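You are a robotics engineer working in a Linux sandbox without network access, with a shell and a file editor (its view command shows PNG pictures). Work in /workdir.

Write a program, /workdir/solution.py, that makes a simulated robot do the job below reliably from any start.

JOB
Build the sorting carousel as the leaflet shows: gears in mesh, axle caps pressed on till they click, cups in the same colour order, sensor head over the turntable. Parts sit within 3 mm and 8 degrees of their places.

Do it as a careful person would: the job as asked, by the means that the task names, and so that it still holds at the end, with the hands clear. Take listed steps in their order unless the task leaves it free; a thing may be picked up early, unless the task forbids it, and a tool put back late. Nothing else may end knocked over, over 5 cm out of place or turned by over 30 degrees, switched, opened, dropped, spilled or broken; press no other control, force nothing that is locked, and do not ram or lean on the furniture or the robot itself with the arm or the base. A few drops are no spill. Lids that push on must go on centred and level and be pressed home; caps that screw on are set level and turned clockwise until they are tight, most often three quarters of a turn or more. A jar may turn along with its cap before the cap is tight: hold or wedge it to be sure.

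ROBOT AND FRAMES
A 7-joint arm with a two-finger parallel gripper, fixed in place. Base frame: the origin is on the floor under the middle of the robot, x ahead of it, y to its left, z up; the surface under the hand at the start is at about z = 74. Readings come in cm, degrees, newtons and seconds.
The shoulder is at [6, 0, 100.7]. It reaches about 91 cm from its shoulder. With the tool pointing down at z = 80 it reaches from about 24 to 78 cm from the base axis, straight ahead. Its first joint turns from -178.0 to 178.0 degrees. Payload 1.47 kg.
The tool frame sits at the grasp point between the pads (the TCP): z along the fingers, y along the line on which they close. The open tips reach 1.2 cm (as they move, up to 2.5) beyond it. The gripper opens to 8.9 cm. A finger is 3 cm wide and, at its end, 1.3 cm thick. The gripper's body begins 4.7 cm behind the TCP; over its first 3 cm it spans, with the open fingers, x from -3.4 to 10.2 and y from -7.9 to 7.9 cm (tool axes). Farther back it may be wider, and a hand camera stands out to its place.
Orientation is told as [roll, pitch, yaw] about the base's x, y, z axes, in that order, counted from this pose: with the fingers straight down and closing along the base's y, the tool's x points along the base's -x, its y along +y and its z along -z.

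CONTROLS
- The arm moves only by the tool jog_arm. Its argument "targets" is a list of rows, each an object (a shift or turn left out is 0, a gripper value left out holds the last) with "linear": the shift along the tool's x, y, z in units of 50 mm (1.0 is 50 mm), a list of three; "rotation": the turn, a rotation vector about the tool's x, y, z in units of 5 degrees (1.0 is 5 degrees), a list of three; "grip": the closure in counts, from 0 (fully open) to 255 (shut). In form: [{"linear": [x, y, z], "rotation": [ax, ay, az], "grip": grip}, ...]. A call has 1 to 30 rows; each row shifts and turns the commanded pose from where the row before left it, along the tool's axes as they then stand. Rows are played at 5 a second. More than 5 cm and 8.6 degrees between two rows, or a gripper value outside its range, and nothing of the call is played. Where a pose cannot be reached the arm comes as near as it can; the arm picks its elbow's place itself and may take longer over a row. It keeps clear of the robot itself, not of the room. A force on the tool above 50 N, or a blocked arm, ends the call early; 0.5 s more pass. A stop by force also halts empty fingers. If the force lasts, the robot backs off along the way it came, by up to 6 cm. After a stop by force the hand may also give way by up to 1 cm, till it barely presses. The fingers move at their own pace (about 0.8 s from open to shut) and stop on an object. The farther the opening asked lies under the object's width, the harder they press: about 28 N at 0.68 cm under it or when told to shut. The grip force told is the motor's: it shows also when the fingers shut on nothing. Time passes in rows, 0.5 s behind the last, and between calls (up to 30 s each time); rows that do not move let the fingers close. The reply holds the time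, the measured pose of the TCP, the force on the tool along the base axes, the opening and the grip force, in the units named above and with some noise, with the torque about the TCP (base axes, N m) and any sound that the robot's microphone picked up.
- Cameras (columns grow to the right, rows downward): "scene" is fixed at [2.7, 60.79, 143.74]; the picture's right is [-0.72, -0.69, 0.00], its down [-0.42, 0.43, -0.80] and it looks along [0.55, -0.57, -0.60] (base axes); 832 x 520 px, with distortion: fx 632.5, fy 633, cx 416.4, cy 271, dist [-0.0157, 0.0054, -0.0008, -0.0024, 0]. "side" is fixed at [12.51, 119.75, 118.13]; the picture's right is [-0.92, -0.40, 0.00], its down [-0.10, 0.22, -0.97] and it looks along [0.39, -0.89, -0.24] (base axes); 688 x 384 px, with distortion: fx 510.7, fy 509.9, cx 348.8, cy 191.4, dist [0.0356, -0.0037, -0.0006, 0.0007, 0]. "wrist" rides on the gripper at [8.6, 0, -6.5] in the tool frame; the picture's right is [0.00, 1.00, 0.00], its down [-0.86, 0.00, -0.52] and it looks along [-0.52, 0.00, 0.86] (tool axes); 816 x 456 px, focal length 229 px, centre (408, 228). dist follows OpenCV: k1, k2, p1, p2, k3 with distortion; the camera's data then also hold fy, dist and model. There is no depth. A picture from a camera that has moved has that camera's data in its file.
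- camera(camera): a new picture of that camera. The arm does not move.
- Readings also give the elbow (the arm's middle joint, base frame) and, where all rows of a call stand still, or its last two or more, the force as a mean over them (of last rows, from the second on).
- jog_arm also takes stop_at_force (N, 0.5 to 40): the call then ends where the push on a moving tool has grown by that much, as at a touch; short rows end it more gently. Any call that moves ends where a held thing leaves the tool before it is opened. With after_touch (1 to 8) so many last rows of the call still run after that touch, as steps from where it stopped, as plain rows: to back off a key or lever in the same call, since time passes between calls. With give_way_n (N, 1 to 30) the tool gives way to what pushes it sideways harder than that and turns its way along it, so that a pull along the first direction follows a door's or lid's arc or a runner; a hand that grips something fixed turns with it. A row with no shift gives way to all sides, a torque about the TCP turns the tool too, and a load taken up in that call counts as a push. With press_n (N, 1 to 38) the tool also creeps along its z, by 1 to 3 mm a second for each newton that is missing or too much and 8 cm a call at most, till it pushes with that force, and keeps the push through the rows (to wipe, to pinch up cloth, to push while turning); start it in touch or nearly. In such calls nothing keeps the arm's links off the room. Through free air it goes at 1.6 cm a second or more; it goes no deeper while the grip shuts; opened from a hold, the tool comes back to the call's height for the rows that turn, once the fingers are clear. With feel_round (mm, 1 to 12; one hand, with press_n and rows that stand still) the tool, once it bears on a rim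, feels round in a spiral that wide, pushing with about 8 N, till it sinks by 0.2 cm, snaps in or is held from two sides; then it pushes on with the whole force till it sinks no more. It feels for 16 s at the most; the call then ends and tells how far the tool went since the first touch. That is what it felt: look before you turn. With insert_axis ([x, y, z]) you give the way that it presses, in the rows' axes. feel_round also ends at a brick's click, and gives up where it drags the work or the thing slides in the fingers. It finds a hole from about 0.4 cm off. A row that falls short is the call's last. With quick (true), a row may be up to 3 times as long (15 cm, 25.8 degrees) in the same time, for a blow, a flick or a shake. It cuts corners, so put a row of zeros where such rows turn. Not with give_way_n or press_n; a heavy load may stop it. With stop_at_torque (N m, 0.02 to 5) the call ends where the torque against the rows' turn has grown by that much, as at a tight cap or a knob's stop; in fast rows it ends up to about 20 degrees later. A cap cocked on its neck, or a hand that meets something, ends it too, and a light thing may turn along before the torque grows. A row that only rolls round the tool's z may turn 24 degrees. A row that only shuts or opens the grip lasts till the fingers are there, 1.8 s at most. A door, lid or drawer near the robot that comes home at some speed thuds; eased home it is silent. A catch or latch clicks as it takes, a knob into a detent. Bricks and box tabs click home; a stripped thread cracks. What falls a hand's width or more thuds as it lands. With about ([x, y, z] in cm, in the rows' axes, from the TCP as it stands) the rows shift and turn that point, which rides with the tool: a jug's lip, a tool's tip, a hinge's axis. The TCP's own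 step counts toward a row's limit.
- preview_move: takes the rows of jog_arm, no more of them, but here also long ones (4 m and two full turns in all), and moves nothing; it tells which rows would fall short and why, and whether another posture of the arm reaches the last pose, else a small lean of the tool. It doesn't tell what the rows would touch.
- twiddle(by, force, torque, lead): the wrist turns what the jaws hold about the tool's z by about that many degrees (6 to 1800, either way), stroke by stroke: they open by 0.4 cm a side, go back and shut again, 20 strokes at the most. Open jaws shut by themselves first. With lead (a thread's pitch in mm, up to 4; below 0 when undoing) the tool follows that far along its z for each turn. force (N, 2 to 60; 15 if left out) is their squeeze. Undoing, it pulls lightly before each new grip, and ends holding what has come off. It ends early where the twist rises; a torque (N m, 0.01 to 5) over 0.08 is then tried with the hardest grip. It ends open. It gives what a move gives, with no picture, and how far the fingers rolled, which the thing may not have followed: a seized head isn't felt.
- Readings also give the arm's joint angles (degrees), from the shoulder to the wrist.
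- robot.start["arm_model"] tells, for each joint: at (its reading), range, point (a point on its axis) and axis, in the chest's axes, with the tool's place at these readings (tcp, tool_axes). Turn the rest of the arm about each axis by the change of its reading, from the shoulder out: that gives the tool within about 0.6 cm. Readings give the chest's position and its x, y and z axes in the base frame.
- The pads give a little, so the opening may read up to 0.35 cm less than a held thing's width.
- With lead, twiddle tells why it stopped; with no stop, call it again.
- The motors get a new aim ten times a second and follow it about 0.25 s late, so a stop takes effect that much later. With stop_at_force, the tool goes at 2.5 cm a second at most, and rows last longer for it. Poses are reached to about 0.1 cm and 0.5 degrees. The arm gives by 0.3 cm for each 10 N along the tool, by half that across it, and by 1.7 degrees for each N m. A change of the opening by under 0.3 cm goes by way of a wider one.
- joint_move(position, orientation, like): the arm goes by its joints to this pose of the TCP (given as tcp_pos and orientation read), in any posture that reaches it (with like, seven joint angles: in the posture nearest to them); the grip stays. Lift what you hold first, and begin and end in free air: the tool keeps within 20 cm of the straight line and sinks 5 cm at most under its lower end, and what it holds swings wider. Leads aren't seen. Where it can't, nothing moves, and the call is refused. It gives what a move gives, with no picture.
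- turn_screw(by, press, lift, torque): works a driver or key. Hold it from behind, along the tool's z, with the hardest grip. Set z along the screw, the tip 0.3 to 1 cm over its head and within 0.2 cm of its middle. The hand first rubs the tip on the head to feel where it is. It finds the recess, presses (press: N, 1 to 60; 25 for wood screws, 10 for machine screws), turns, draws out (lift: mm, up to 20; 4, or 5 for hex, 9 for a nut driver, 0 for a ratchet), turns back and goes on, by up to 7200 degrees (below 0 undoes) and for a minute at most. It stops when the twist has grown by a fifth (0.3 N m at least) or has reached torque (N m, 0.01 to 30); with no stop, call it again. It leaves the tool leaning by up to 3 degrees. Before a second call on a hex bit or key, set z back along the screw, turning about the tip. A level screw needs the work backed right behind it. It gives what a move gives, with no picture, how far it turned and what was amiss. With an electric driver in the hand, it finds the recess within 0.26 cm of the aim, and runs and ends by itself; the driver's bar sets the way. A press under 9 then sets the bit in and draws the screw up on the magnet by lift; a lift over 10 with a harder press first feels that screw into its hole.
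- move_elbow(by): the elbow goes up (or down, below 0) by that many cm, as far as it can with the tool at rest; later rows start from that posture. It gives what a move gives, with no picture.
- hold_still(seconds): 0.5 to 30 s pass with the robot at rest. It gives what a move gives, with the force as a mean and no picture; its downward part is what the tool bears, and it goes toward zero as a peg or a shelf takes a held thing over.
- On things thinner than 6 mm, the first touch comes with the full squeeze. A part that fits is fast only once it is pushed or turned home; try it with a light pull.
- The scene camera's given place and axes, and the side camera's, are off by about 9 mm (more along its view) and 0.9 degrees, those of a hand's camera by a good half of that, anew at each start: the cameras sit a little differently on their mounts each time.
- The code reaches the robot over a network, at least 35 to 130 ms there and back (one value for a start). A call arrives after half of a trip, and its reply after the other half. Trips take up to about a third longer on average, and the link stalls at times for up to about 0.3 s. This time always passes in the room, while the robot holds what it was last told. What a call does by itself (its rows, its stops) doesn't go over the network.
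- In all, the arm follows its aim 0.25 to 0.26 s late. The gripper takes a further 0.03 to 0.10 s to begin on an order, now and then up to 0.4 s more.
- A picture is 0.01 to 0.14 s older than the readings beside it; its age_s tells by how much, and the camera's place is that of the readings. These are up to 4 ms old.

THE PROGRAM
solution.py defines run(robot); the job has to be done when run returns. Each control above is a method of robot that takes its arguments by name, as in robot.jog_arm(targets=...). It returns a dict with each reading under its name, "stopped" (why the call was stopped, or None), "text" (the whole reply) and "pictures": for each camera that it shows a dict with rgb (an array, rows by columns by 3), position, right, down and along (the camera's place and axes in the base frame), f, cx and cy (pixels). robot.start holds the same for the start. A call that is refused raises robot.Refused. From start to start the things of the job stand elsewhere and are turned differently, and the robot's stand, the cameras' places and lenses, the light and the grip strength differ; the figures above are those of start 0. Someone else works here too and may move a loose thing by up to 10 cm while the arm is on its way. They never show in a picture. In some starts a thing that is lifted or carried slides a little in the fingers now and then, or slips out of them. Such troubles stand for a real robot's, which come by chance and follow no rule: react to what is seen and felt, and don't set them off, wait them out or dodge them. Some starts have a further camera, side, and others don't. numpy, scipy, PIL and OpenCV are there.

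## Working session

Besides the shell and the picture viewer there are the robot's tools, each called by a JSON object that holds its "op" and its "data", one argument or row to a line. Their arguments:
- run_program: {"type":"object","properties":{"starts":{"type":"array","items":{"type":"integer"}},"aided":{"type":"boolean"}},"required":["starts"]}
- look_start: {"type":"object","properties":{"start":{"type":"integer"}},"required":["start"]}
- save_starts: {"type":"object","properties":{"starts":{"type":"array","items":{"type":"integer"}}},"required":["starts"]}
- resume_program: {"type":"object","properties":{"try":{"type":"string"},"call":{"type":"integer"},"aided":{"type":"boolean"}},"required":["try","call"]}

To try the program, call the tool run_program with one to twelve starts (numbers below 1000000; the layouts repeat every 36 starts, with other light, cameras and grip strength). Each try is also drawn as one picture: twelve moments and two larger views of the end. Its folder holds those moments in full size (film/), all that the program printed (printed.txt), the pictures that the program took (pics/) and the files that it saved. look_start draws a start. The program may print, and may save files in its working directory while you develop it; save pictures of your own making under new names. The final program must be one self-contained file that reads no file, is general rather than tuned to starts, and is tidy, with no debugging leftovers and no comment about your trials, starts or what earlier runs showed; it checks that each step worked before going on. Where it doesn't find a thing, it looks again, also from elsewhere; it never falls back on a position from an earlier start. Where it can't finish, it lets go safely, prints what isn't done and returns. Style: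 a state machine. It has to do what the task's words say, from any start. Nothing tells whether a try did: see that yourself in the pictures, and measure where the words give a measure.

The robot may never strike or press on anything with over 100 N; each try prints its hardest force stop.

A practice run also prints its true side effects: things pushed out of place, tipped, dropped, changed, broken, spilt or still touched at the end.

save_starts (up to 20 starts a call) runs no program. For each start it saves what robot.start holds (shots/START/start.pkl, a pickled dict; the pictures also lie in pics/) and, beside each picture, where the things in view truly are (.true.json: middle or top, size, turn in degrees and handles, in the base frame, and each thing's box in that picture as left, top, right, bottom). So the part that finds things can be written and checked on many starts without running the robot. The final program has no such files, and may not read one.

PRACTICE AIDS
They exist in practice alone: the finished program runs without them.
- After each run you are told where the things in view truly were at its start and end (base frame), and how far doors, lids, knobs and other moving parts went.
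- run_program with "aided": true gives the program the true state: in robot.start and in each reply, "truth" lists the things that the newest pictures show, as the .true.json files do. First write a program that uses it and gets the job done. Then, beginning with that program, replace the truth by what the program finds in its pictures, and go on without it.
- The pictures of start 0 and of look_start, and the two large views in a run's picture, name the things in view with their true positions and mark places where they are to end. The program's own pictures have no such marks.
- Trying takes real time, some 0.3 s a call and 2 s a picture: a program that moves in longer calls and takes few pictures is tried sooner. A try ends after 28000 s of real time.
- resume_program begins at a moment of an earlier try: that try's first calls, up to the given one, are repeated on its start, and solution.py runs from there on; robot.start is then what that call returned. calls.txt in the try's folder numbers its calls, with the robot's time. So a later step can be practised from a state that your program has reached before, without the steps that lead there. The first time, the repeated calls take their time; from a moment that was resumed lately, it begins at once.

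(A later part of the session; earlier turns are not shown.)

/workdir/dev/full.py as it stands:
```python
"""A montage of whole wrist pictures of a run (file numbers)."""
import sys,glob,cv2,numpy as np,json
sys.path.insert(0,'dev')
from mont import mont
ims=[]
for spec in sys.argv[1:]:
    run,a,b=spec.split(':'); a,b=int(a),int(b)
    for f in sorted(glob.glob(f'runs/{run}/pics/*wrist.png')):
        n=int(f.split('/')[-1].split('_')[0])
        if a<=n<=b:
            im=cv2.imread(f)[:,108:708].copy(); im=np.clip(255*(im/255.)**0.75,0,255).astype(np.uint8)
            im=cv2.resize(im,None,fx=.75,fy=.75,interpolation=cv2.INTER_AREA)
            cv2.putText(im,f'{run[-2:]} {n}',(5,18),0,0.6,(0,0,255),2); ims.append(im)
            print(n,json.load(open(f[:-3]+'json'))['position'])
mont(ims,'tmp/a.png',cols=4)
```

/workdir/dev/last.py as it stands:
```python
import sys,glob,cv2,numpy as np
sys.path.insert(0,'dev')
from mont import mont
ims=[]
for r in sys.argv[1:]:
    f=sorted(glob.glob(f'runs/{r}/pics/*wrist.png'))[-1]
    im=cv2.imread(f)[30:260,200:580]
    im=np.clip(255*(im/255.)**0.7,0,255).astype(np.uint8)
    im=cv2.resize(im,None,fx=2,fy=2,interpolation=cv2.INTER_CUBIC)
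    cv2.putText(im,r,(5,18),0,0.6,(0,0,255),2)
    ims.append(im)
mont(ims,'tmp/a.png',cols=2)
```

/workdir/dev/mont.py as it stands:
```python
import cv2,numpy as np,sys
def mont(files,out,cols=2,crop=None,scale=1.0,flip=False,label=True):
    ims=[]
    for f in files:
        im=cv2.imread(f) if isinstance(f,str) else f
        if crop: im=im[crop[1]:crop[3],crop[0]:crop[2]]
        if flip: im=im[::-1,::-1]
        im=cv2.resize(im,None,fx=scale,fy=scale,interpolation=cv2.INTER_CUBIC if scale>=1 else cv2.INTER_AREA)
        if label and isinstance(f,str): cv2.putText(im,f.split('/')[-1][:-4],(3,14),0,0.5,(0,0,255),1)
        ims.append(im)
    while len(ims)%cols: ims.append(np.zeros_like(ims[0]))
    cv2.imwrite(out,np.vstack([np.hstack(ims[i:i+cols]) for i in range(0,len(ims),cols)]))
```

{"op": "run_program", "data": {
  "starts": [100,101,102,103,104,105,106,107,109,110,111,112]
}}

```text
start 100: the program ran to its end; ended at 1079 s after 403 calls; force stops 0; side effects: none; picture: runs/036_start100/film.png
truly, at the start (base frame, cm): large gear middle [69.7, -28.6, 75.9], turned -74.0 degrees; medium gear middle [58.1, -43.9, 74.5], turned -101.0 degrees; small gear middle [66.3, -40.4, 74.5], turned 78.0 degrees; pinion middle [69.2, -50.5, 75.9], turned 150.0 degrees; brass bush middle [48.8, -23.1, 74.7], turned -49.0 degrees; brass bush middle [44.8, -17.2, 74.7], turned -118.0 degrees; brass bush middle [47.6, -9.1, 74.7], turned 21.0 degrees; brass bush middle [41.5, -24.3, 74.7], turned -119.0 degrees; turntable middle [74.7, 29.3, 75.5], turned 46.0 degrees; red sorting cup middle [59.5, 27.6, 75.2], turned -80.0 degrees; green sorting cup middle [57.9, 19.8, 75.2], turned -127.0 degrees; blue sorting cup middle [49.2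, 11.3, 75.2], turned -48.0 degrees; yellow sorting cup middle [44.5, 2.6, 75.2], turned 60.0 degrees; crank handle middle [58.7, -24.9, 75.8], turned -157.0 degrees; square mast middle [49.8, -31.0, 74.7], turned 20.0 degrees; sensor head middle [57.7, -34.4, 75.2], turned -72.0 degrees
truly, at the end (base frame, cm): large gear middle [66.0, -1.8, 78.3], turned 1.0 degrees; medium gear middle [64.0, -8.0, 76.9], turned -164.0 degrees; small gear middle [67.0, -11.4, 76.9], turned 41.0 degrees; pinion middle [65.3, -14.7, 78.3], turned 177.0 degrees; brass bush middle [66.0, -1.8, 75.7], turned -56.0 degrees; brass bush middle [67.0, -11.4, 75.7], turned -100.0 degrees; brass bush middle [64.0, -8.0, 75.7], turned 9.0 degrees; brass bush middle [65.2, -14.7, 75.7], turned -119.0 degrees; turntable middle [66.0, -1.8, 80.8], turned 91.0 degrees; red sorting cup middle [69.2, -4.9, 81.0], turned -168.0 degrees; green sorting cup middle [69.1, 1.2, 81.0], turned -96.0 degrees; blue sorting cup middle [63.0, 1.1, 81.0], turned -107.0 degrees; yellow sorting cup middle [63.1, -5.0, 81.0], turned 105.0 degrees; crank handle middle [63.8, -14.7, 81.1], turned 177.0 degrees; square mast middle [66.0, 6.7, 80.1], turned 180.0 degrees; sensor head middle [66.0, 4.5, 84.5], turned -90.0 degrees
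mast: the arm did not get there (None)
mast: the arm did not get there (None)
The carousel is built.

start 101: the program ran to its end; ended at 836 s after 365 calls; force stops 0; side effects: none; picture: runs/036_start101/film.png
truly, at the start (base frame, cm): large gear middle [65.5, -27.8, 75.9], turned -155.0 degrees; medium gear middle [50.6, -38.8, 74.5], turned 71.0 degrees; small gear middle [65.8, -39.8, 74.5], turned 169.0 degrees; pinion middle [54.9, -15.8, 75.9], turned -106.0 degrees; brass bush middle [37.1, 8.3, 74.7], turned -122.0 degrees; brass bush middle [61.0, -15.1, 74.7], turned 59.0 degrees; brass bush middle [44.8, 1.6, 74.7], turned -63.0 degrees; brass bush middle [42.1, -22.3, 74.7], turned -20.0 degrees; turntable middle [66.0, 39.3, 75.5], turned 124.0 degrees; red sorting cup middle [52.4, 22.6, 75.2], turned 132.0 degrees; green sorting cup middle [46.6, 29.3, 75.2], turned 9.0 degrees; blue sorting cup middle [37.9, 21.4, 75.2], turned -135.0 degrees; yellow sorting cup middle [43.2, 36.8, 75.2], turned 131.0 degrees; crank handle middle [51.1, -23.4, 75.8], turned -180.0 degrees; square mast middle [38.1, -17.1, 74.7], turned 3.0 degrees; sensor head middle [46.5, -14.4, 75.2], turned -103.0 degrees
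truly, at the end (base frame, cm): large gear middle [61.0, 8.1, 78.3], turned -90.0 degrees; medium gear middle [59.0, 2.0, 76.9], turned -20.0 degrees; small gear middle [62.0, -1.4, 76.9], turned 108.0 degrees; pinion middle [60.2, -4.7, 78.3], turned -1.0 degrees; brass bush middle [60.2, -4.7, 75.7], turned -148.0 degrees; brass bush middle [61.0, 8.2, 75.7], turned 139.0 degrees; brass bush middle [59.0, 2.0, 75.7], turned -138.0 degrees; brass bush middle [62.0, -1.4, 75.7], turned -61.0 degrees; turntable middle [61.0, 8.2, 80.8], turned 179.0 degrees; red sorting cup middle [64.0, 5.1, 81.0], turned 72.0 degrees; green sorting cup middle [64.1, 11.2, 81.0], turned 37.0 degrees; blue sorting cup middle [58.1, 11.2, 81.0], turned 150.0 degrees; yellow sorting cup middle [57.9, 5.2, 81.0], turned 129.0 degrees; crank handle middle [58.9, -4.8, 81.1], turned 180.0 degrees; square mast middle [61.0, 16.7, 80.1], turned 180.0 degrees; sensor head middle [61.0, 14.4, 84.5], turned -90.0 degrees
getting ready: the pictures of the plate do not agree
The carousel is built.

start 102: the program ran to its end; ended at 786 s after 359 calls; force stops 0; side effects: none; picture: runs/036_start102/film.png
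truly, at the start (base frame, cm): large gear middle [60.4, -18.4, 75.9], turned 145.0 degrees; medium gear middle [48.8, 4.3, 74.5], turned 158.0 degrees; small gear middle [40.3, -27.1, 74.5], turned -70.0 degrees; pinion middle [60.0, -39.1, 75.9], turned -156.0 degrees; brass bush middle [37.9, 22.9, 74.7], turned -19.0 degrees; brass bush middle [38.5, -2.9, 74.7], turned -171.0 degrees; brass bush middle [51.7, -12.4, 74.7], turned -28.0 degrees; brass bush middle [53.0, -27.4, 74.7], turned -21.0 degrees; turntable middle [63.5, 35.2, 75.5], turned -34.0 degrees; red sorting cup middle [43.7, -3.8, 75.2], turned 87.0 degrees; green sorting cup middle [49.3, 20.5, 75.2], turned -39.0 degrees; blue sorting cup middle [47.4, 46.0, 75.2], turned 0.0 degrees; yellow sorting cup middle [42.9, 38.7, 75.2], turned -103.0 degrees; crank handle middle [50.4, -20.7, 75.8], turned 122.0 degrees; square mast middle [42.8, -14.4, 74.7], turned -11.0 degrees; sensor head middle [52.5, -40.4, 75.2], turned 109.0 degrees
truly, at the end (base frame, cm): large gear middle [61.0, 8.2, 78.3], turned -1.0 degrees; medium gear middle [59.0, 2.0, 76.9], turned 72.0 degrees; small gear middle [62.0, -1.3, 76.9], turned -96.0 degrees; pinion middle [60.2, -4.7, 78.3], turned 179.0 degrees; brass bush middle [62.0, -1.3, 75.7], turned -127.0 degrees; brass bush middle [59.0, 2.0, 75.7], turned 141.0 degrees; brass bush middle [61.0, 8.2, 75.7], turned 61.0 degrees; brass bush middle [60.2, -4.7, 75.7], turned 17.0 degrees; turntable middle [61.0, 8.2, 80.8], turned -89.0 degrees; red sorting cup middle [64.1, 5.2, 81.0], turned 13.0 degrees; green sorting cup middle [64.1, 11.3, 81.0], turned -8.0 degrees; blue sorting cup middle [58.0, 11.2, 81.0], turned -45.0 degrees; yellow sorting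 cup middle [58.1, 5.1, 81.0], turned -102.0 degrees; crank handle middle [58.8, -4.7, 81.1], turned 179.0 degrees; square mast middle [61.0, 16.7, 80.1], turned 180.0 degrees; sensor head middle [61.0, 14.4, 84.5], turned -90.0 degrees
The carousel is built.

start 103: the program ran to its end; ended at 834 s after 357 calls; force stops 0; side effects: none; picture: runs/036_start103/film.png
truly, at the start (base frame, cm): large gear middle [74.9, -11.2, 75.9], turned 30.0 degrees; medium gear middle [68.4, -26.4, 74.5], turned 43.0 degrees; small gear middle [62.3, -15.3, 74.5], turned -78.0 degrees; pinion middle [79.2, -32.2, 75.9], turned -158.0 degrees; brass bush middle [56.8, 34.9, 74.7], turned -136.0 degrees; brass bush middle [77.9, -20.8, 74.7], turned 128.0 degrees; brass bush middle [45.9, 14.6, 74.7], turned 92.0 degrees; brass bush middle [53.0, 6.5, 74.7], turned 19.0 degrees; turntable middle [73.8, 41.7, 75.5], turned 25.0 degrees; red sorting cup middle [58.3, 26.7, 75.2], turned 107.0 degrees; green sorting cup middle [57.4, 17.1, 75.2], turned 151.0 degrees; blue sorting cup middle [53.4, 40.7, 75.2], turned 34.0 degrees; yellow sorting cup middle [60.5, 41.4, 75.2], turned -18.0 degrees; crank handle middle [55.3, -12.6, 75.8], turned 74.0 degrees; square mast middle [48.4, -14.5, 74.7], turned -5.0 degrees; sensor head middle [57.5, -2.3, 75.2], turned -154.0 degrees
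truly, at the end (base frame, cm): large gear middle [71.0, 13.2, 78.3], turned -90.0 degrees; medium gear middle [69.0, 7.0, 76.9], turned -39.0 degrees; small gear middle [72.0, 3.6, 76.9], turned -116.0 degrees; pinion middle [70.3, 0.3, 78.3], turned -3.0 degrees; brass bush middle [69.0, 7.0, 75.7], turned 25.0 degrees; brass bush middle [72.0, 3.6, 75.7], turned 55.0 degrees; brass bush middle [70.2, 0.3, 75.7], turned 62.0 degrees; brass bush middle [71.0, 13.2, 75.7], turned 70.0 degrees; turntable middle [71.0, 13.2, 80.8], turned -1.0 degrees; red sorting cup middle [74.0, 10.1, 81.0], turned -164.0 degrees; green sorting cup middle [74.1, 16.1, 81.0], turned 180.0 degrees; blue sorting cup middle [68.1, 16.2, 81.0], turned -57.0 degrees; yellow sorting cup middle [67.9, 10.2, 81.0], turned -19.0 degrees; crank handle middle [68.8, 0.3, 81.1], turned 177.0 degrees; square mast middle [71.0, 21.6, 80.1], turned 0.0 degrees; sensor head middle [71.0, 19.3, 84.5], turned -90.0 degrees
cap for the medium gear: nothing of the right width is between the fingers
The carousel is built.

start 104: the program ran to its end; ended at 782 s after 353 calls; force stops 0; side effects: none; picture: runs/036_start104/film.png
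truly, at the start (base frame, cm): large gear middle [67.6, -23.6, 75.9], turned -55.0 degrees; medium gear middle [60.3, -44.3, 74.5], turned 72.0 degrees; small gear middle [71.8, -36.5, 74.5], turned 18.0 degrees; pinion middle [76.7, -10.0, 75.9], turned -105.0 degrees; brass bush middle [54.5, 13.6, 74.7], turned 104.0 degrees; brass bush middle [54.4, -16.0, 74.7], turned 162.0 degrees; brass bush middle [43.9, -1.3, 74.7], turned 24.0 degrees; brass bush middle [48.7, -5.5, 74.7], turned -47.0 degrees; turntable middle [74.5, 32.7, 75.5], turned 42.0 degrees; red sorting cup middle [59.4, 38.1, 75.2], turned 165.0 degrees; green sorting cup middle [55.8, 3.0, 75.2], turned -161.0 degrees; blue sorting cup middle [49.8, 39.6, 75.2], turned 39.0 degrees; yellow sorting cup middle [44.7, 19.3, 75.2], turned -34.0 degrees; crank handle middle [53.9, -31.2, 75.8], turned 27.0 degrees; square mast middle [43.2, -25.2, 74.7], turned 2.0 degrees; sensor head middle [49.5, -38.5, 75.2], turned -160.0 degrees
truly, at the end (base frame, cm): large gear middle [66.0, 3.2, 78.3], turned 0.0 degrees; medium gear middle [64.0, -3.0, 76.9], turned -21.0 degrees; small gear middle [67.0, -6.3, 76.9], turned -4.0 degrees; pinion middle [65.2, -9.7, 78.3], turned 0.0 degrees; brass bush middle [66.0, 3.2, 75.7], turned 88.0 degrees; brass bush middle [64.0, -3.0, 75.7], turned 99.0 degrees; brass bush middle [65.3, -9.7, 75.7], turned -50.0 degrees; brass bush middle [67.0, -6.4, 75.7], turned -52.0 degrees; turntable middle [66.0, 3.2, 80.8], turned 90.0 degrees; red sorting cup middle [69.0, 0.2, 81.0], turned 74.0 degrees; green sorting cup middle [69.1, 6.2, 81.0], turned -70.0 degrees; blue sorting cup middle [62.9, 6.3, 81.0], turned -37.0 degrees; yellow sorting cup middle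 [62.9, 0.2, 81.0], turned -5.0 degrees; crank handle middle [63.8, -9.7, 81.1], turned 180.0 degrees; square mast middle [66.0, 11.7, 80.1], turned 180.0 degrees; sensor head middle [66.0, 9.4, 84.5], turned -90.0 degrees
The carousel is built.

start 105: the program ran to its end; ended at 1128 s after 480 calls; force stops 0; side effects: none; picture: runs/036_start105/film.png
truly, at the start (base frame, cm): large gear middle [56.5, -37.3, 75.9], turned -1.0 degrees; medium gear middle [68.8, -43.0, 74.5], turned 8.0 degrees; small gear middle [56.8, -54.3, 74.5], turned 124.0 degrees; pinion middle [50.1, -28.0, 75.9], turned 178.0 degrees; brass bush middle [49.5, 3.5, 74.7], turned 87.0 degrees; brass bush middle [47.4, -14.3, 74.7], turned -68.0 degrees; brass bush middle [74.9, -7.6, 74.7], turned 69.0 degrees; brass bush middle [47.4, -18.3, 74.7], turned 71.0 degrees; turntable middle [63.3, 21.1, 75.5], turned 158.0 degrees; red sorting cup middle [39.9, 7.2, 75.2], turned -103.0 degrees; green sorting cup middle [38.1, -13.1, 75.2], turned -105.0 degrees; blue sorting cup middle [46.2, 25.1, 75.2], turned 17.0 degrees; yellow sorting cup middle [41.6, 17.1, 75.2], turned 38.0 degrees; crank handle middle [42.3, -23.0, 75.8], turned 69.0 degrees; square mast middle [41.2, -33.0, 74.7], turned 36.0 degrees; sensor head middle [47.0, -47.8, 75.2], turned -84.0 degrees
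truly, at the end (base frame, cm): large gear middle [61.0, -6.8, 78.3], turned 91.0 degrees; medium gear middle [59.0, -13.0, 76.9], turned 105.0 degrees; small gear middle [62.0, -16.4, 76.9], turned 86.0 degrees; pinion middle [60.2, -19.7, 78.3], turned 177.0 degrees; brass bush middle [61.0, -6.8, 75.7], turned 23.0 degrees; brass bush middle [62.0, -16.4, 75.7], turned -87.0 degrees; brass bush middle [60.2, -19.7, 75.7], turned -14.0 degrees; brass bush middle [59.0, -13.0, 75.7], turned 106.0 degrees; turntable middle [61.0, -6.8, 80.8], turned -180.0 degrees; red sorting cup middle [64.0, -9.8, 81.0], turned 168.0 degrees; green sorting cup middle [64.1, -3.8, 81.0], turned 165.0 degrees; blue sorting cup middle [58.0, -3.9, 81.0], turned -56.0 degrees; yellow sorting cup middle [58.0, -9.8, 81.0], turned 52.0 degrees; crank handle middle [58.8, -19.7, 81.1], turned 177.0 degrees; square mast middle [61.0, 1.6, 80.1], turned 180.0 degrees; sensor head middle [61.0, -0.7, 84.5], turned -90.0 degrees
turntable: the part is not clear to see
mast: the arm did not get there (None)
mast: the part is not clear to see
mast: the fingers met something
The carousel is built.

start 106: the program ran to its end; ended at 1135 s after 458 calls; force stops 0; side effects: none; picture: runs/036_start106/film.png
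truly, at the start (base frame, cm): large gear middle [68.4, -18.2, 75.9], turned 143.0 degrees; medium gear middle [63.0, -40.7, 74.5], turned 96.0 degrees; small gear middle [52.4, -32.6, 74.5], turned 9.0 degrees; pinion middle [49.6, -13.9, 75.9], turned -176.0 degrees; brass bush middle [44.1, -8.2, 74.7], turned 94.0 degrees; brass bush middle [75.5, -4.1, 74.7], turned 69.0 degrees; brass bush middle [53.4, 10.0, 74.7], turned -14.0 degrees; brass bush middle [49.4, 3.6, 74.7], turned -100.0 degrees; turntable middle [68.9, 34.3, 75.5], turned -75.0 degrees; red sorting cup middle [45.2, 34.5, 75.2], turned -98.0 degrees; green sorting cup middle [55.4, 35.6, 75.2], turned 5.0 degrees; blue sorting cup middle [43.3, 13.7, 75.2], turned 164.0 degrees; yellow sorting cup middle [51.3, 16.9, 75.2], turned 59.0 degrees; crank handle middle [58.9, -26.6, 75.8], turned -79.0 degrees; square mast middle [43.8, -21.0, 74.7], turned 8.0 degrees; sensor head middle [46.9, -2.2, 75.2], turned -152.0 degrees
truly, at the end (base frame, cm): large gear middle [66.0, 8.2, 78.3], turned 2.0 degrees; medium gear middle [64.0, 2.0, 76.9], turned -77.0 degrees; small gear middle [67.0, -1.4, 76.9], turned -4.0 degrees; pinion middle [65.3, -4.7, 78.3], turned 178.0 degrees; brass bush middle [65.2, -4.7, 75.7], turned 95.0 degrees; brass bush middle [66.0, 8.2, 75.7], turned 5.0 degrees; brass bush middle [64.0, 2.0, 75.7], turned -25.0 degrees; brass bush middle [67.0, -1.4, 75.7], turned -103.0 degrees; turntable middle [66.0, 8.2, 80.8], turned -180.0 degrees; red sorting cup middle [69.1, 5.2, 81.0], turned 173.0 degrees; green sorting cup middle [69.0, 11.2, 81.0], turned 35.0 degrees; blue sorting cup middle [62.9, 11.2, 81.0], turned 106.0 degrees; yellow sorting cup middle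 [63.0, 5.1, 81.0], turned 86.0 degrees; crank handle middle [63.8, -4.6, 81.1], turned 179.0 degrees; square mast middle [66.0, 16.6, 80.1], turned 90.0 degrees; sensor head middle [66.0, 14.3, 84.5], turned -90.0 degrees
mast: the arm did not get there (stopped in row 8: the held thing left the tool; the commanded pose is now the measured one)
mast: the arm did not get there (stopped in row 20: the held thing left the tool; the commanded pose is now the measured one)
mast: the part is not clear to see
The carousel is built.

start 107: the program ran to its end; ended at 821 s after 362 calls; force stops 0; side effects: none; picture: runs/036_start107/film.png
truly, at the start (base frame, cm): large gear middle [62.7, -20.6, 75.9], turned -88.0 degrees; medium gear middle [72.4, -31.1, 74.5], turned -167.0 degrees; small gear middle [62.5, -31.5, 74.5], turned 44.0 degrees; pinion middle [69.8, -44.3, 75.9], turned -27.0 degrees; brass bush middle [47.9, 24.3, 74.7], turned 148.0 degrees; brass bush middle [53.4, -34.5, 74.7], turned -105.0 degrees; brass bush middle [55.7, -2.6, 74.7], turned 163.0 degrees; brass bush middle [51.1, -18.2, 74.7], turned 103.0 degrees; turntable middle [67.9, 29.7, 75.5], turned 169.0 degrees; red sorting cup middle [53.6, 4.6, 75.2], turned 155.0 degrees; green sorting cup middle [44.6, 39.0, 75.2], turned -123.0 degrees; blue sorting cup middle [51.1, 31.6, 75.2], turned 81.0 degrees; yellow sorting cup middle [51.1, 14.7, 75.2], turned 13.0 degrees; crank handle middle [46.9, 0.2, 75.8], turned -1.0 degrees; square mast middle [41.2, -24.4, 74.7], turned 4.0 degrees; sensor head middle [45.0, -8.2, 75.2], turned 157.0 degrees
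truly, at the end (base frame, cm): large gear middle [66.0, 3.1, 78.3], turned -91.0 degrees; medium gear middle [64.0, -3.0, 76.9], turned 124.0 degrees; small gear middle [67.0, -6.4, 76.9], turned 19.0 degrees; pinion middle [65.3, -9.7, 78.3], turned -3.0 degrees; brass bush middle [67.0, -6.4, 75.7], turned 121.0 degrees; brass bush middle [65.3, -9.7, 75.7], turned -75.0 degrees; brass bush middle [66.0, 3.2, 75.7], turned -152.0 degrees; brass bush middle [64.0, -3.0, 75.7], turned 44.0 degrees; turntable middle [66.0, 3.2, 80.8], turned 90.0 degrees; red sorting cup middle [69.1, 0.1, 81.0], turned 64.0 degrees; green sorting cup middle [69.1, 6.2, 81.0], turned -78.0 degrees; blue sorting cup middle [63.1, 6.2, 81.0], turned 6.0 degrees; yellow sorting cup middle [63.0, 0.2, 81.0], turned 43.0 degrees; crank handle middle [63.8, -9.7, 81.1], turned 177.0 degrees; square mast middle [66.0, 11.6, 80.1], turned 180.0 degrees; sensor head middle [66.0, 9.3, 84.5], turned -90.0 degrees
turntable: the part is not clear to see
The carousel is built.

start 109: the program ran to its end; ended at 819 s after 359 calls; force stops 0; side effects: none; picture: runs/036_start109/film.png
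truly, at the start (base frame, cm): large gear middle [70.1, -31.3, 75.9], turned 8.0 degrees; medium gear middle [70.9, -43.5, 74.5], turned -9.0 degrees; small gear middle [69.5, -52.8, 74.5], turned 66.0 degrees; pinion middle [48.8, -26.5, 75.9], turned 167.0 degrees; brass bush middle [54.0, -18.7, 74.7], turned -81.0 degrees; brass bush middle [60.5, -30.3, 74.7], turned 168.0 degrees; brass bush middle [58.2, -34.5, 74.7], turned -58.0 degrees; brass bush middle [57.7, 13.8, 74.7], turned 4.0 degrees; turntable middle [75.8, 21.4, 75.5], turned 31.0 degrees; red sorting cup middle [47.2, 24.2, 75.2], turned 137.0 degrees; green sorting cup middle [50.6, -13.3, 75.2], turned 118.0 degrees; blue sorting cup middle [40.7, 7.9, 75.2], turned 7.0 degrees; yellow sorting cup middle [50.2, 7.9, 75.2], turned 31.0 degrees; crank handle middle [59.8, -48.4, 75.8], turned -155.0 degrees; square mast middle [49.9, -36.2, 74.7], turned -8.0 degrees; sensor head middle [51.0, -47.4, 75.2], turned 65.0 degrees
truly, at the end (base frame, cm): large gear middle [66.0, -6.8, 78.3], turned 1.0 degrees; medium gear middle [64.0, -13.0, 76.9], turned 105.0 degrees; small gear middle [67.0, -16.4, 76.9], turned 17.0 degrees; pinion middle [65.2, -19.7, 78.3], turned 180.0 degrees; brass bush middle [66.0, -6.8, 75.7], turned 179.0 degrees; brass bush middle [64.0, -13.0, 75.7], turned -157.0 degrees; brass bush middle [65.3, -19.7, 75.7], turned -79.0 degrees; brass bush middle [67.0, -16.4, 75.7], turned -23.0 degrees; turntable middle [66.0, -6.8, 80.8], turned -1.0 degrees; red sorting cup middle [69.1, -9.9, 81.0], turned 45.0 degrees; green sorting cup middle [69.1, -3.8, 81.0], turned 27.0 degrees; blue sorting cup middle [63.0, -3.8, 81.0], turned -54.0 degrees; yellow sorting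 cup middle [62.9, -9.7, 81.0], turned 60.0 degrees; crank handle middle [63.8, -19.6, 81.1], turned 180.0 degrees; square mast middle [66.0, 1.7, 80.1], turned 180.0 degrees; sensor head middle [66.0, -0.7, 84.5], turned -90.0 degrees
The carousel is built.

start 110: the program ran to its end; ended at 967 s after 415 calls; force stops 0; side effects: none; picture: runs/036_start110/film.png
truly, at the start (base frame, cm): large gear middle [60.7, -30.8, 75.9], turned 108.0 degrees; medium gear middle [59.9, -45.5, 74.5], turned 43.0 degrees; small gear middle [50.3, -50.0, 74.5], turned -3.0 degrees; pinion middle [38.6, -44.8, 75.9], turned 29.0 degrees; brass bush middle [50.8, 2.0, 74.7], turned 77.0 degrees; brass bush middle [64.9, 16.0, 74.7], turned -87.0 degrees; brass bush middle [40.2, -14.3, 74.7], turned 132.0 degrees; brass bush middle [43.7, -20.7, 74.7], turned -17.0 degrees; turntable middle [55.6, 29.8, 75.5], turned -53.0 degrees; red sorting cup middle [71.5, 20.0, 75.2], turned 4.0 degrees; green sorting cup middle [45.7, -4.2, 75.2], turned -39.0 degrees; blue sorting cup middle [40.7, 16.9, 75.2], turned 177.0 degrees; yellow sorting cup middle [41.0, 35.3, 75.2], turned -73.0 degrees; crank handle middle [70.1, -18.5, 75.8], turned -85.0 degrees; square mast middle [48.6, -20.8, 74.7], turned 7.0 degrees; sensor head middle [46.2, -35.5, 75.2], turned 49.0 degrees
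truly, at the end (base frame, cm): large gear middle [61.0, -1.8, 78.3], turned -180.0 degrees; medium gear middle [59.0, -8.1, 76.9], turned -21.0 degrees; small gear middle [62.0, -11.4, 76.9], turned -4.0 degrees; pinion middle [60.2, -14.7, 78.3], turned 180.0 degrees; brass bush middle [61.0, -1.8, 75.7], turned 133.0 degrees; brass bush middle [59.0, -8.0, 75.7], turned 174.0 degrees; brass bush middle [60.3, -14.7, 75.7], turned 126.0 degrees; brass bush middle [62.0, -11.4, 75.7], turned -84.0 degrees; turntable middle [61.0, -1.8, 80.8], turned -1.0 degrees; red sorting cup middle [64.0, -4.9, 81.0], turned -88.0 degrees; green sorting cup middle [64.1, 1.2, 81.0], turned 6.0 degrees; blue sorting cup middle [58.0, 1.2, 81.0], turned 102.0 degrees; yellow sorting cup middle [58.0, -4.8, 81.0], turned -72.0 degrees; crank handle middle [58.8, -14.8, 81.1], turned 180.0 degrees; square mast middle [61.0, 6.6, 80.1], turned 180.0 degrees; sensor head middle [61.0, 4.3, 84.5], turned -90.0 degrees
small gear: nothing of the right width is between the fingers
The carousel is built.

start 111: the program ran to its end; ended at 969 s after 419 calls; force stops 0; side effects: none; picture: runs/036_start111/film.png
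truly, at the start (base frame, cm): large gear middle [65.9, -31.6, 75.9], turned -150.0 degrees; medium gear middle [54.8, -35.7, 74.5], turned 31.0 degrees; small gear middle [37.4, -50.1, 74.5], turned 66.0 degrees; pinion middle [46.6, -32.0, 75.9], turned -3.0 degrees; brass bush middle [48.6, -15.7, 74.7], turned -151.0 degrees; brass bush middle [70.1, -0.7, 74.7], turned -103.0 degrees; brass bush middle [50.8, -24.3, 74.7], turned -174.0 degrees; brass bush middle [54.6, 16.8, 74.7], turned 44.0 degrees; turntable middle [65.8, 15.4, 75.5], turned -91.0 degrees; red sorting cup middle [42.4, 12.4, 75.2], turned 2.0 degrees; green sorting cup middle [38.2, -10.0, 75.2], turned 150.0 degrees; blue sorting cup middle [51.4, 27.0, 75.2], turned -88.0 degrees; yellow sorting cup middle [49.9, 7.6, 75.2], turned -44.0 degrees; crank handle middle [45.8, -49.0, 75.8], turned -58.0 degrees; square mast middle [36.6, -25.9, 74.7], turned -6.0 degrees; sensor head middle [44.6, -41.0, 75.2], turned 140.0 degrees
truly, at the end (base frame, cm): large gear middle [61.0, -6.8, 78.3], turned 179.0 degrees; medium gear middle [59.0, -13.0, 76.9], turned -20.0 degrees; small gear middle [62.0, -16.4, 76.9], turned 64.0 degrees; pinion middle [60.2, -19.7, 78.3], turned -2.0 degrees; brass bush middle [59.0, -13.0, 75.7], turned -126.0 degrees; brass bush middle [62.0, -16.4, 75.7], turned -168.0 degrees; brass bush middle [61.0, -6.8, 75.7], turned -142.0 degrees; brass bush middle [60.2, -19.7, 75.7], turned -12.0 degrees; turntable middle [61.0, -6.8, 80.8], turned -90.0 degrees; red sorting cup middle [64.0, -9.9, 81.0], turned -95.0 degrees; green sorting cup middle [64.1, -3.9, 81.0], turned 60.0 degrees; blue sorting cup middle [58.0, -3.7, 81.0], turned -165.0 degrees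; yellow sorting cup middle [58.0, -9.8, 81.0], turned -15.0 degrees; crank handle middle [58.8, -19.7, 81.1], turned 178.0 degrees; square mast middle [61.0, 1.7, 80.1], turned -180.0 degrees; sensor head middle [61.0, -0.7, 84.5], turned -90.0 degrees
bush for the large gear: the arm did not get there (stopped in row 19: the held thing left the tool; the commanded pose is now the measured one)
The carousel is built.

start 112: the program ran to its end; ended at 795 s after 357 calls; force stops 0; side effects: none; picture: runs/036_start112/film.png
truly, at the start (base frame, cm): large gear middle [70.9, -17.8, 75.9], turned 125.0 degrees; medium gear middle [59.4, -38.4, 74.5], turned -139.0 degrees; small gear middle [51.0, -15.0, 74.5], turned -49.0 degrees; pinion middle [65.7, -28.7, 75.9], turned 23.0 degrees; brass bush middle [54.6, -6.8, 74.7], turned 9.0 degrees; brass bush middle [49.2, 4.3, 74.7], turned 104.0 degrees; brass bush middle [52.0, -21.3, 74.7], turned 0.0 degrees; brass bush middle [44.6, -2.9, 74.7], turned 28.0 degrees; turntable middle [65.6, 29.4, 75.5], turned 1.0 degrees; red sorting cup middle [47.9, 14.0, 75.2], turned -71.0 degrees; green sorting cup middle [46.5, 43.3, 75.2], turned 119.0 degrees; blue sorting cup middle [45.9, 34.5, 75.2], turned -22.0 degrees; yellow sorting cup middle [52.9, 25.4, 75.2], turned -102.0 degrees; crank handle middle [47.9, -40.1, 75.8], turned -57.0 degrees; square mast middle [43.5, -14.6, 74.7], turned -4.0 degrees; sensor head middle [60.2, -19.2, 75.2], turned 100.0 degrees
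truly, at the end (base frame, cm): large gear middle [66.0, 8.2, 78.3], turned 180.0 degrees; medium gear middle [64.0, 2.0, 76.9], turned 124.0 degrees; small gear middle [67.0, -1.4, 76.9], turned -95.0 degrees; pinion middle [65.2, -4.7, 78.3], turned 0.0 degrees; brass bush middle [66.0, 8.2, 75.7], turned 92.0 degrees; brass bush middle [64.0, 2.0, 75.7], turned -50.0 degrees; brass bush middle [67.0, -1.4, 75.7], turned 32.0 degrees; brass bush middle [65.2, -4.7, 75.7], turned 12.0 degrees; turntable middle [66.0, 8.2, 80.8], turned -90.0 degrees; red sorting cup middle [69.1, 5.2, 81.0], turned -161.0 degrees; green sorting cup middle [69.1, 11.3, 81.0], turned 149.0 degrees; blue sorting cup middle [63.0, 11.2, 81.0], turned -112.0 degrees; yellow sorting cup middle [63.0, 5.1, 81.0], turned -87.0 degrees; crank handle middle [63.8, -4.7, 81.1], turned 180.0 degrees; square mast middle [66.0, 16.6, 80.1], turned 180.0 degrees; sensor head middle [66.0, 14.3, 84.5], turned -90.0 degrees
The carousel is built.
```

```bash
cd /workdir; md5sum solution.py; cp solution.py tmp/solution_036.py; python dev/last.py $(cd runs; ls -d 036_*) 2>&1 | tail -3
```

```text
4ac0aadbababa02f018d7864368d3413  solution.py
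```

View /workdir/tmp/a.png

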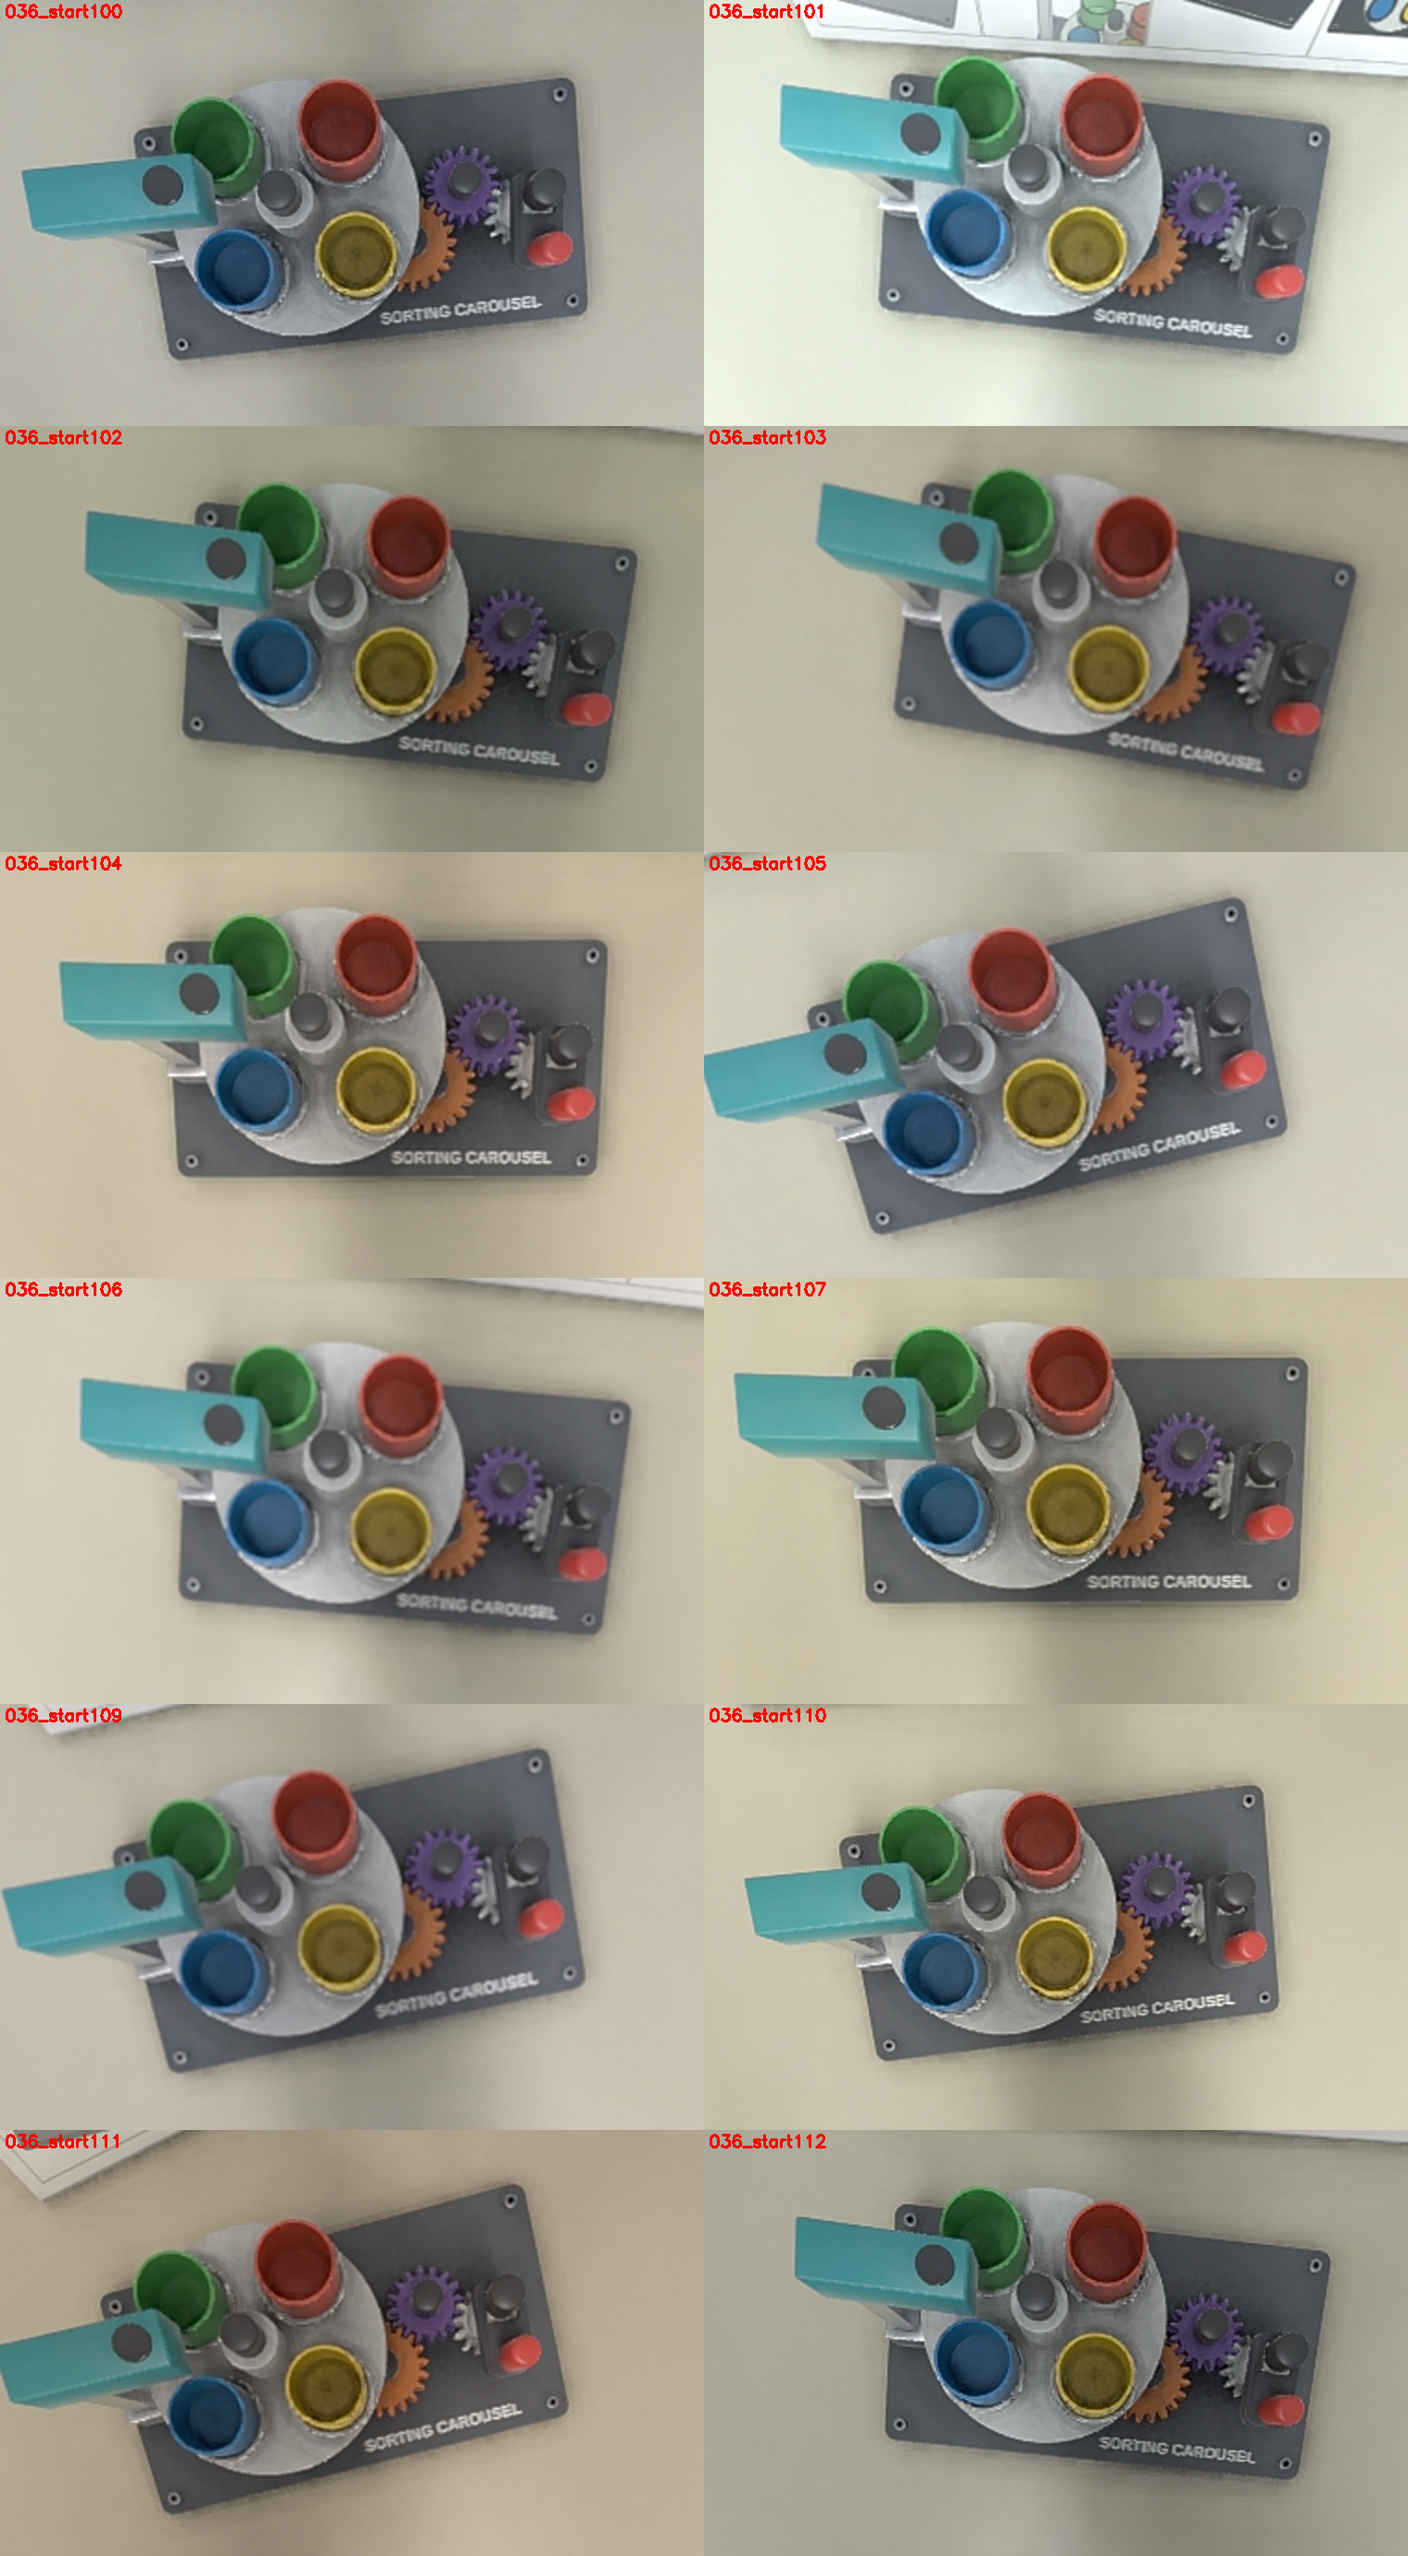

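```bash
cd /workdir; head -30 runs/036_start101/calls.txt | tr '\n' ';'; python dev/full.py 036_start101:0:30; cat runs/036_start101/pics/000_wrist.json
```

```text
1 4.1 s joint_move;2 6.7 s jog_arm;3 6.8 s camera;4 12.6 s jog_arm;5 12.7 s camera;6 16.4 s jog_arm;7 16.5 s camera;8 21.2 s jog_arm;9 21.2 s camera;10 24.9 s jog_arm;11 25.0 s camera;12 29.3 s joint_move;13 31.7 s jog_arm;14 31.8 s camera;15 34.5 s jog_arm;16 34.6 s camera;17 40.4 s jog_arm;18 40.5 s camera;19 44.2 s jog_arm;20 44.3 s camera;21 48.9 s jog_arm;22 49.0 s camera;23 52.7 s jog_arm;24 52.8 s camera;25 60.1 s jog_arm;26 60.2 s camera;27 67.2 s jog_arm;28 67.2 s camera;29 75.2 s jog_arm;30 75.3 s camera;0 [28.6, 9.11, 116.53]
4 [62.31, 4.13, 100.78]
7 [52.92, -3.12, 95.52]
9 [61.75, -3.45, 100.12]
12 [60.74, 11.48, 100.19]
14 [52.11, 10.04, 95.47]
18 [54.02, 5.91, 114.29]
21 [60.9, 4.99, 100.83]
24 [51.64, -2.48, 95.52]
26 [60.35, -2.56, 100.12]
29 [59.03, 12.45, 100.12]
{"position": [28.6, 9.11, 116.53], "right": [0.0006, 1.0, -0.0002], "down": [0.8563, -0.0004, 0.5166], "along": [0.5166, -0.0004, -0.8563], "f": 228.8, "cx": 408.0, "cy": 228.0, "age_s": 0.042}
```

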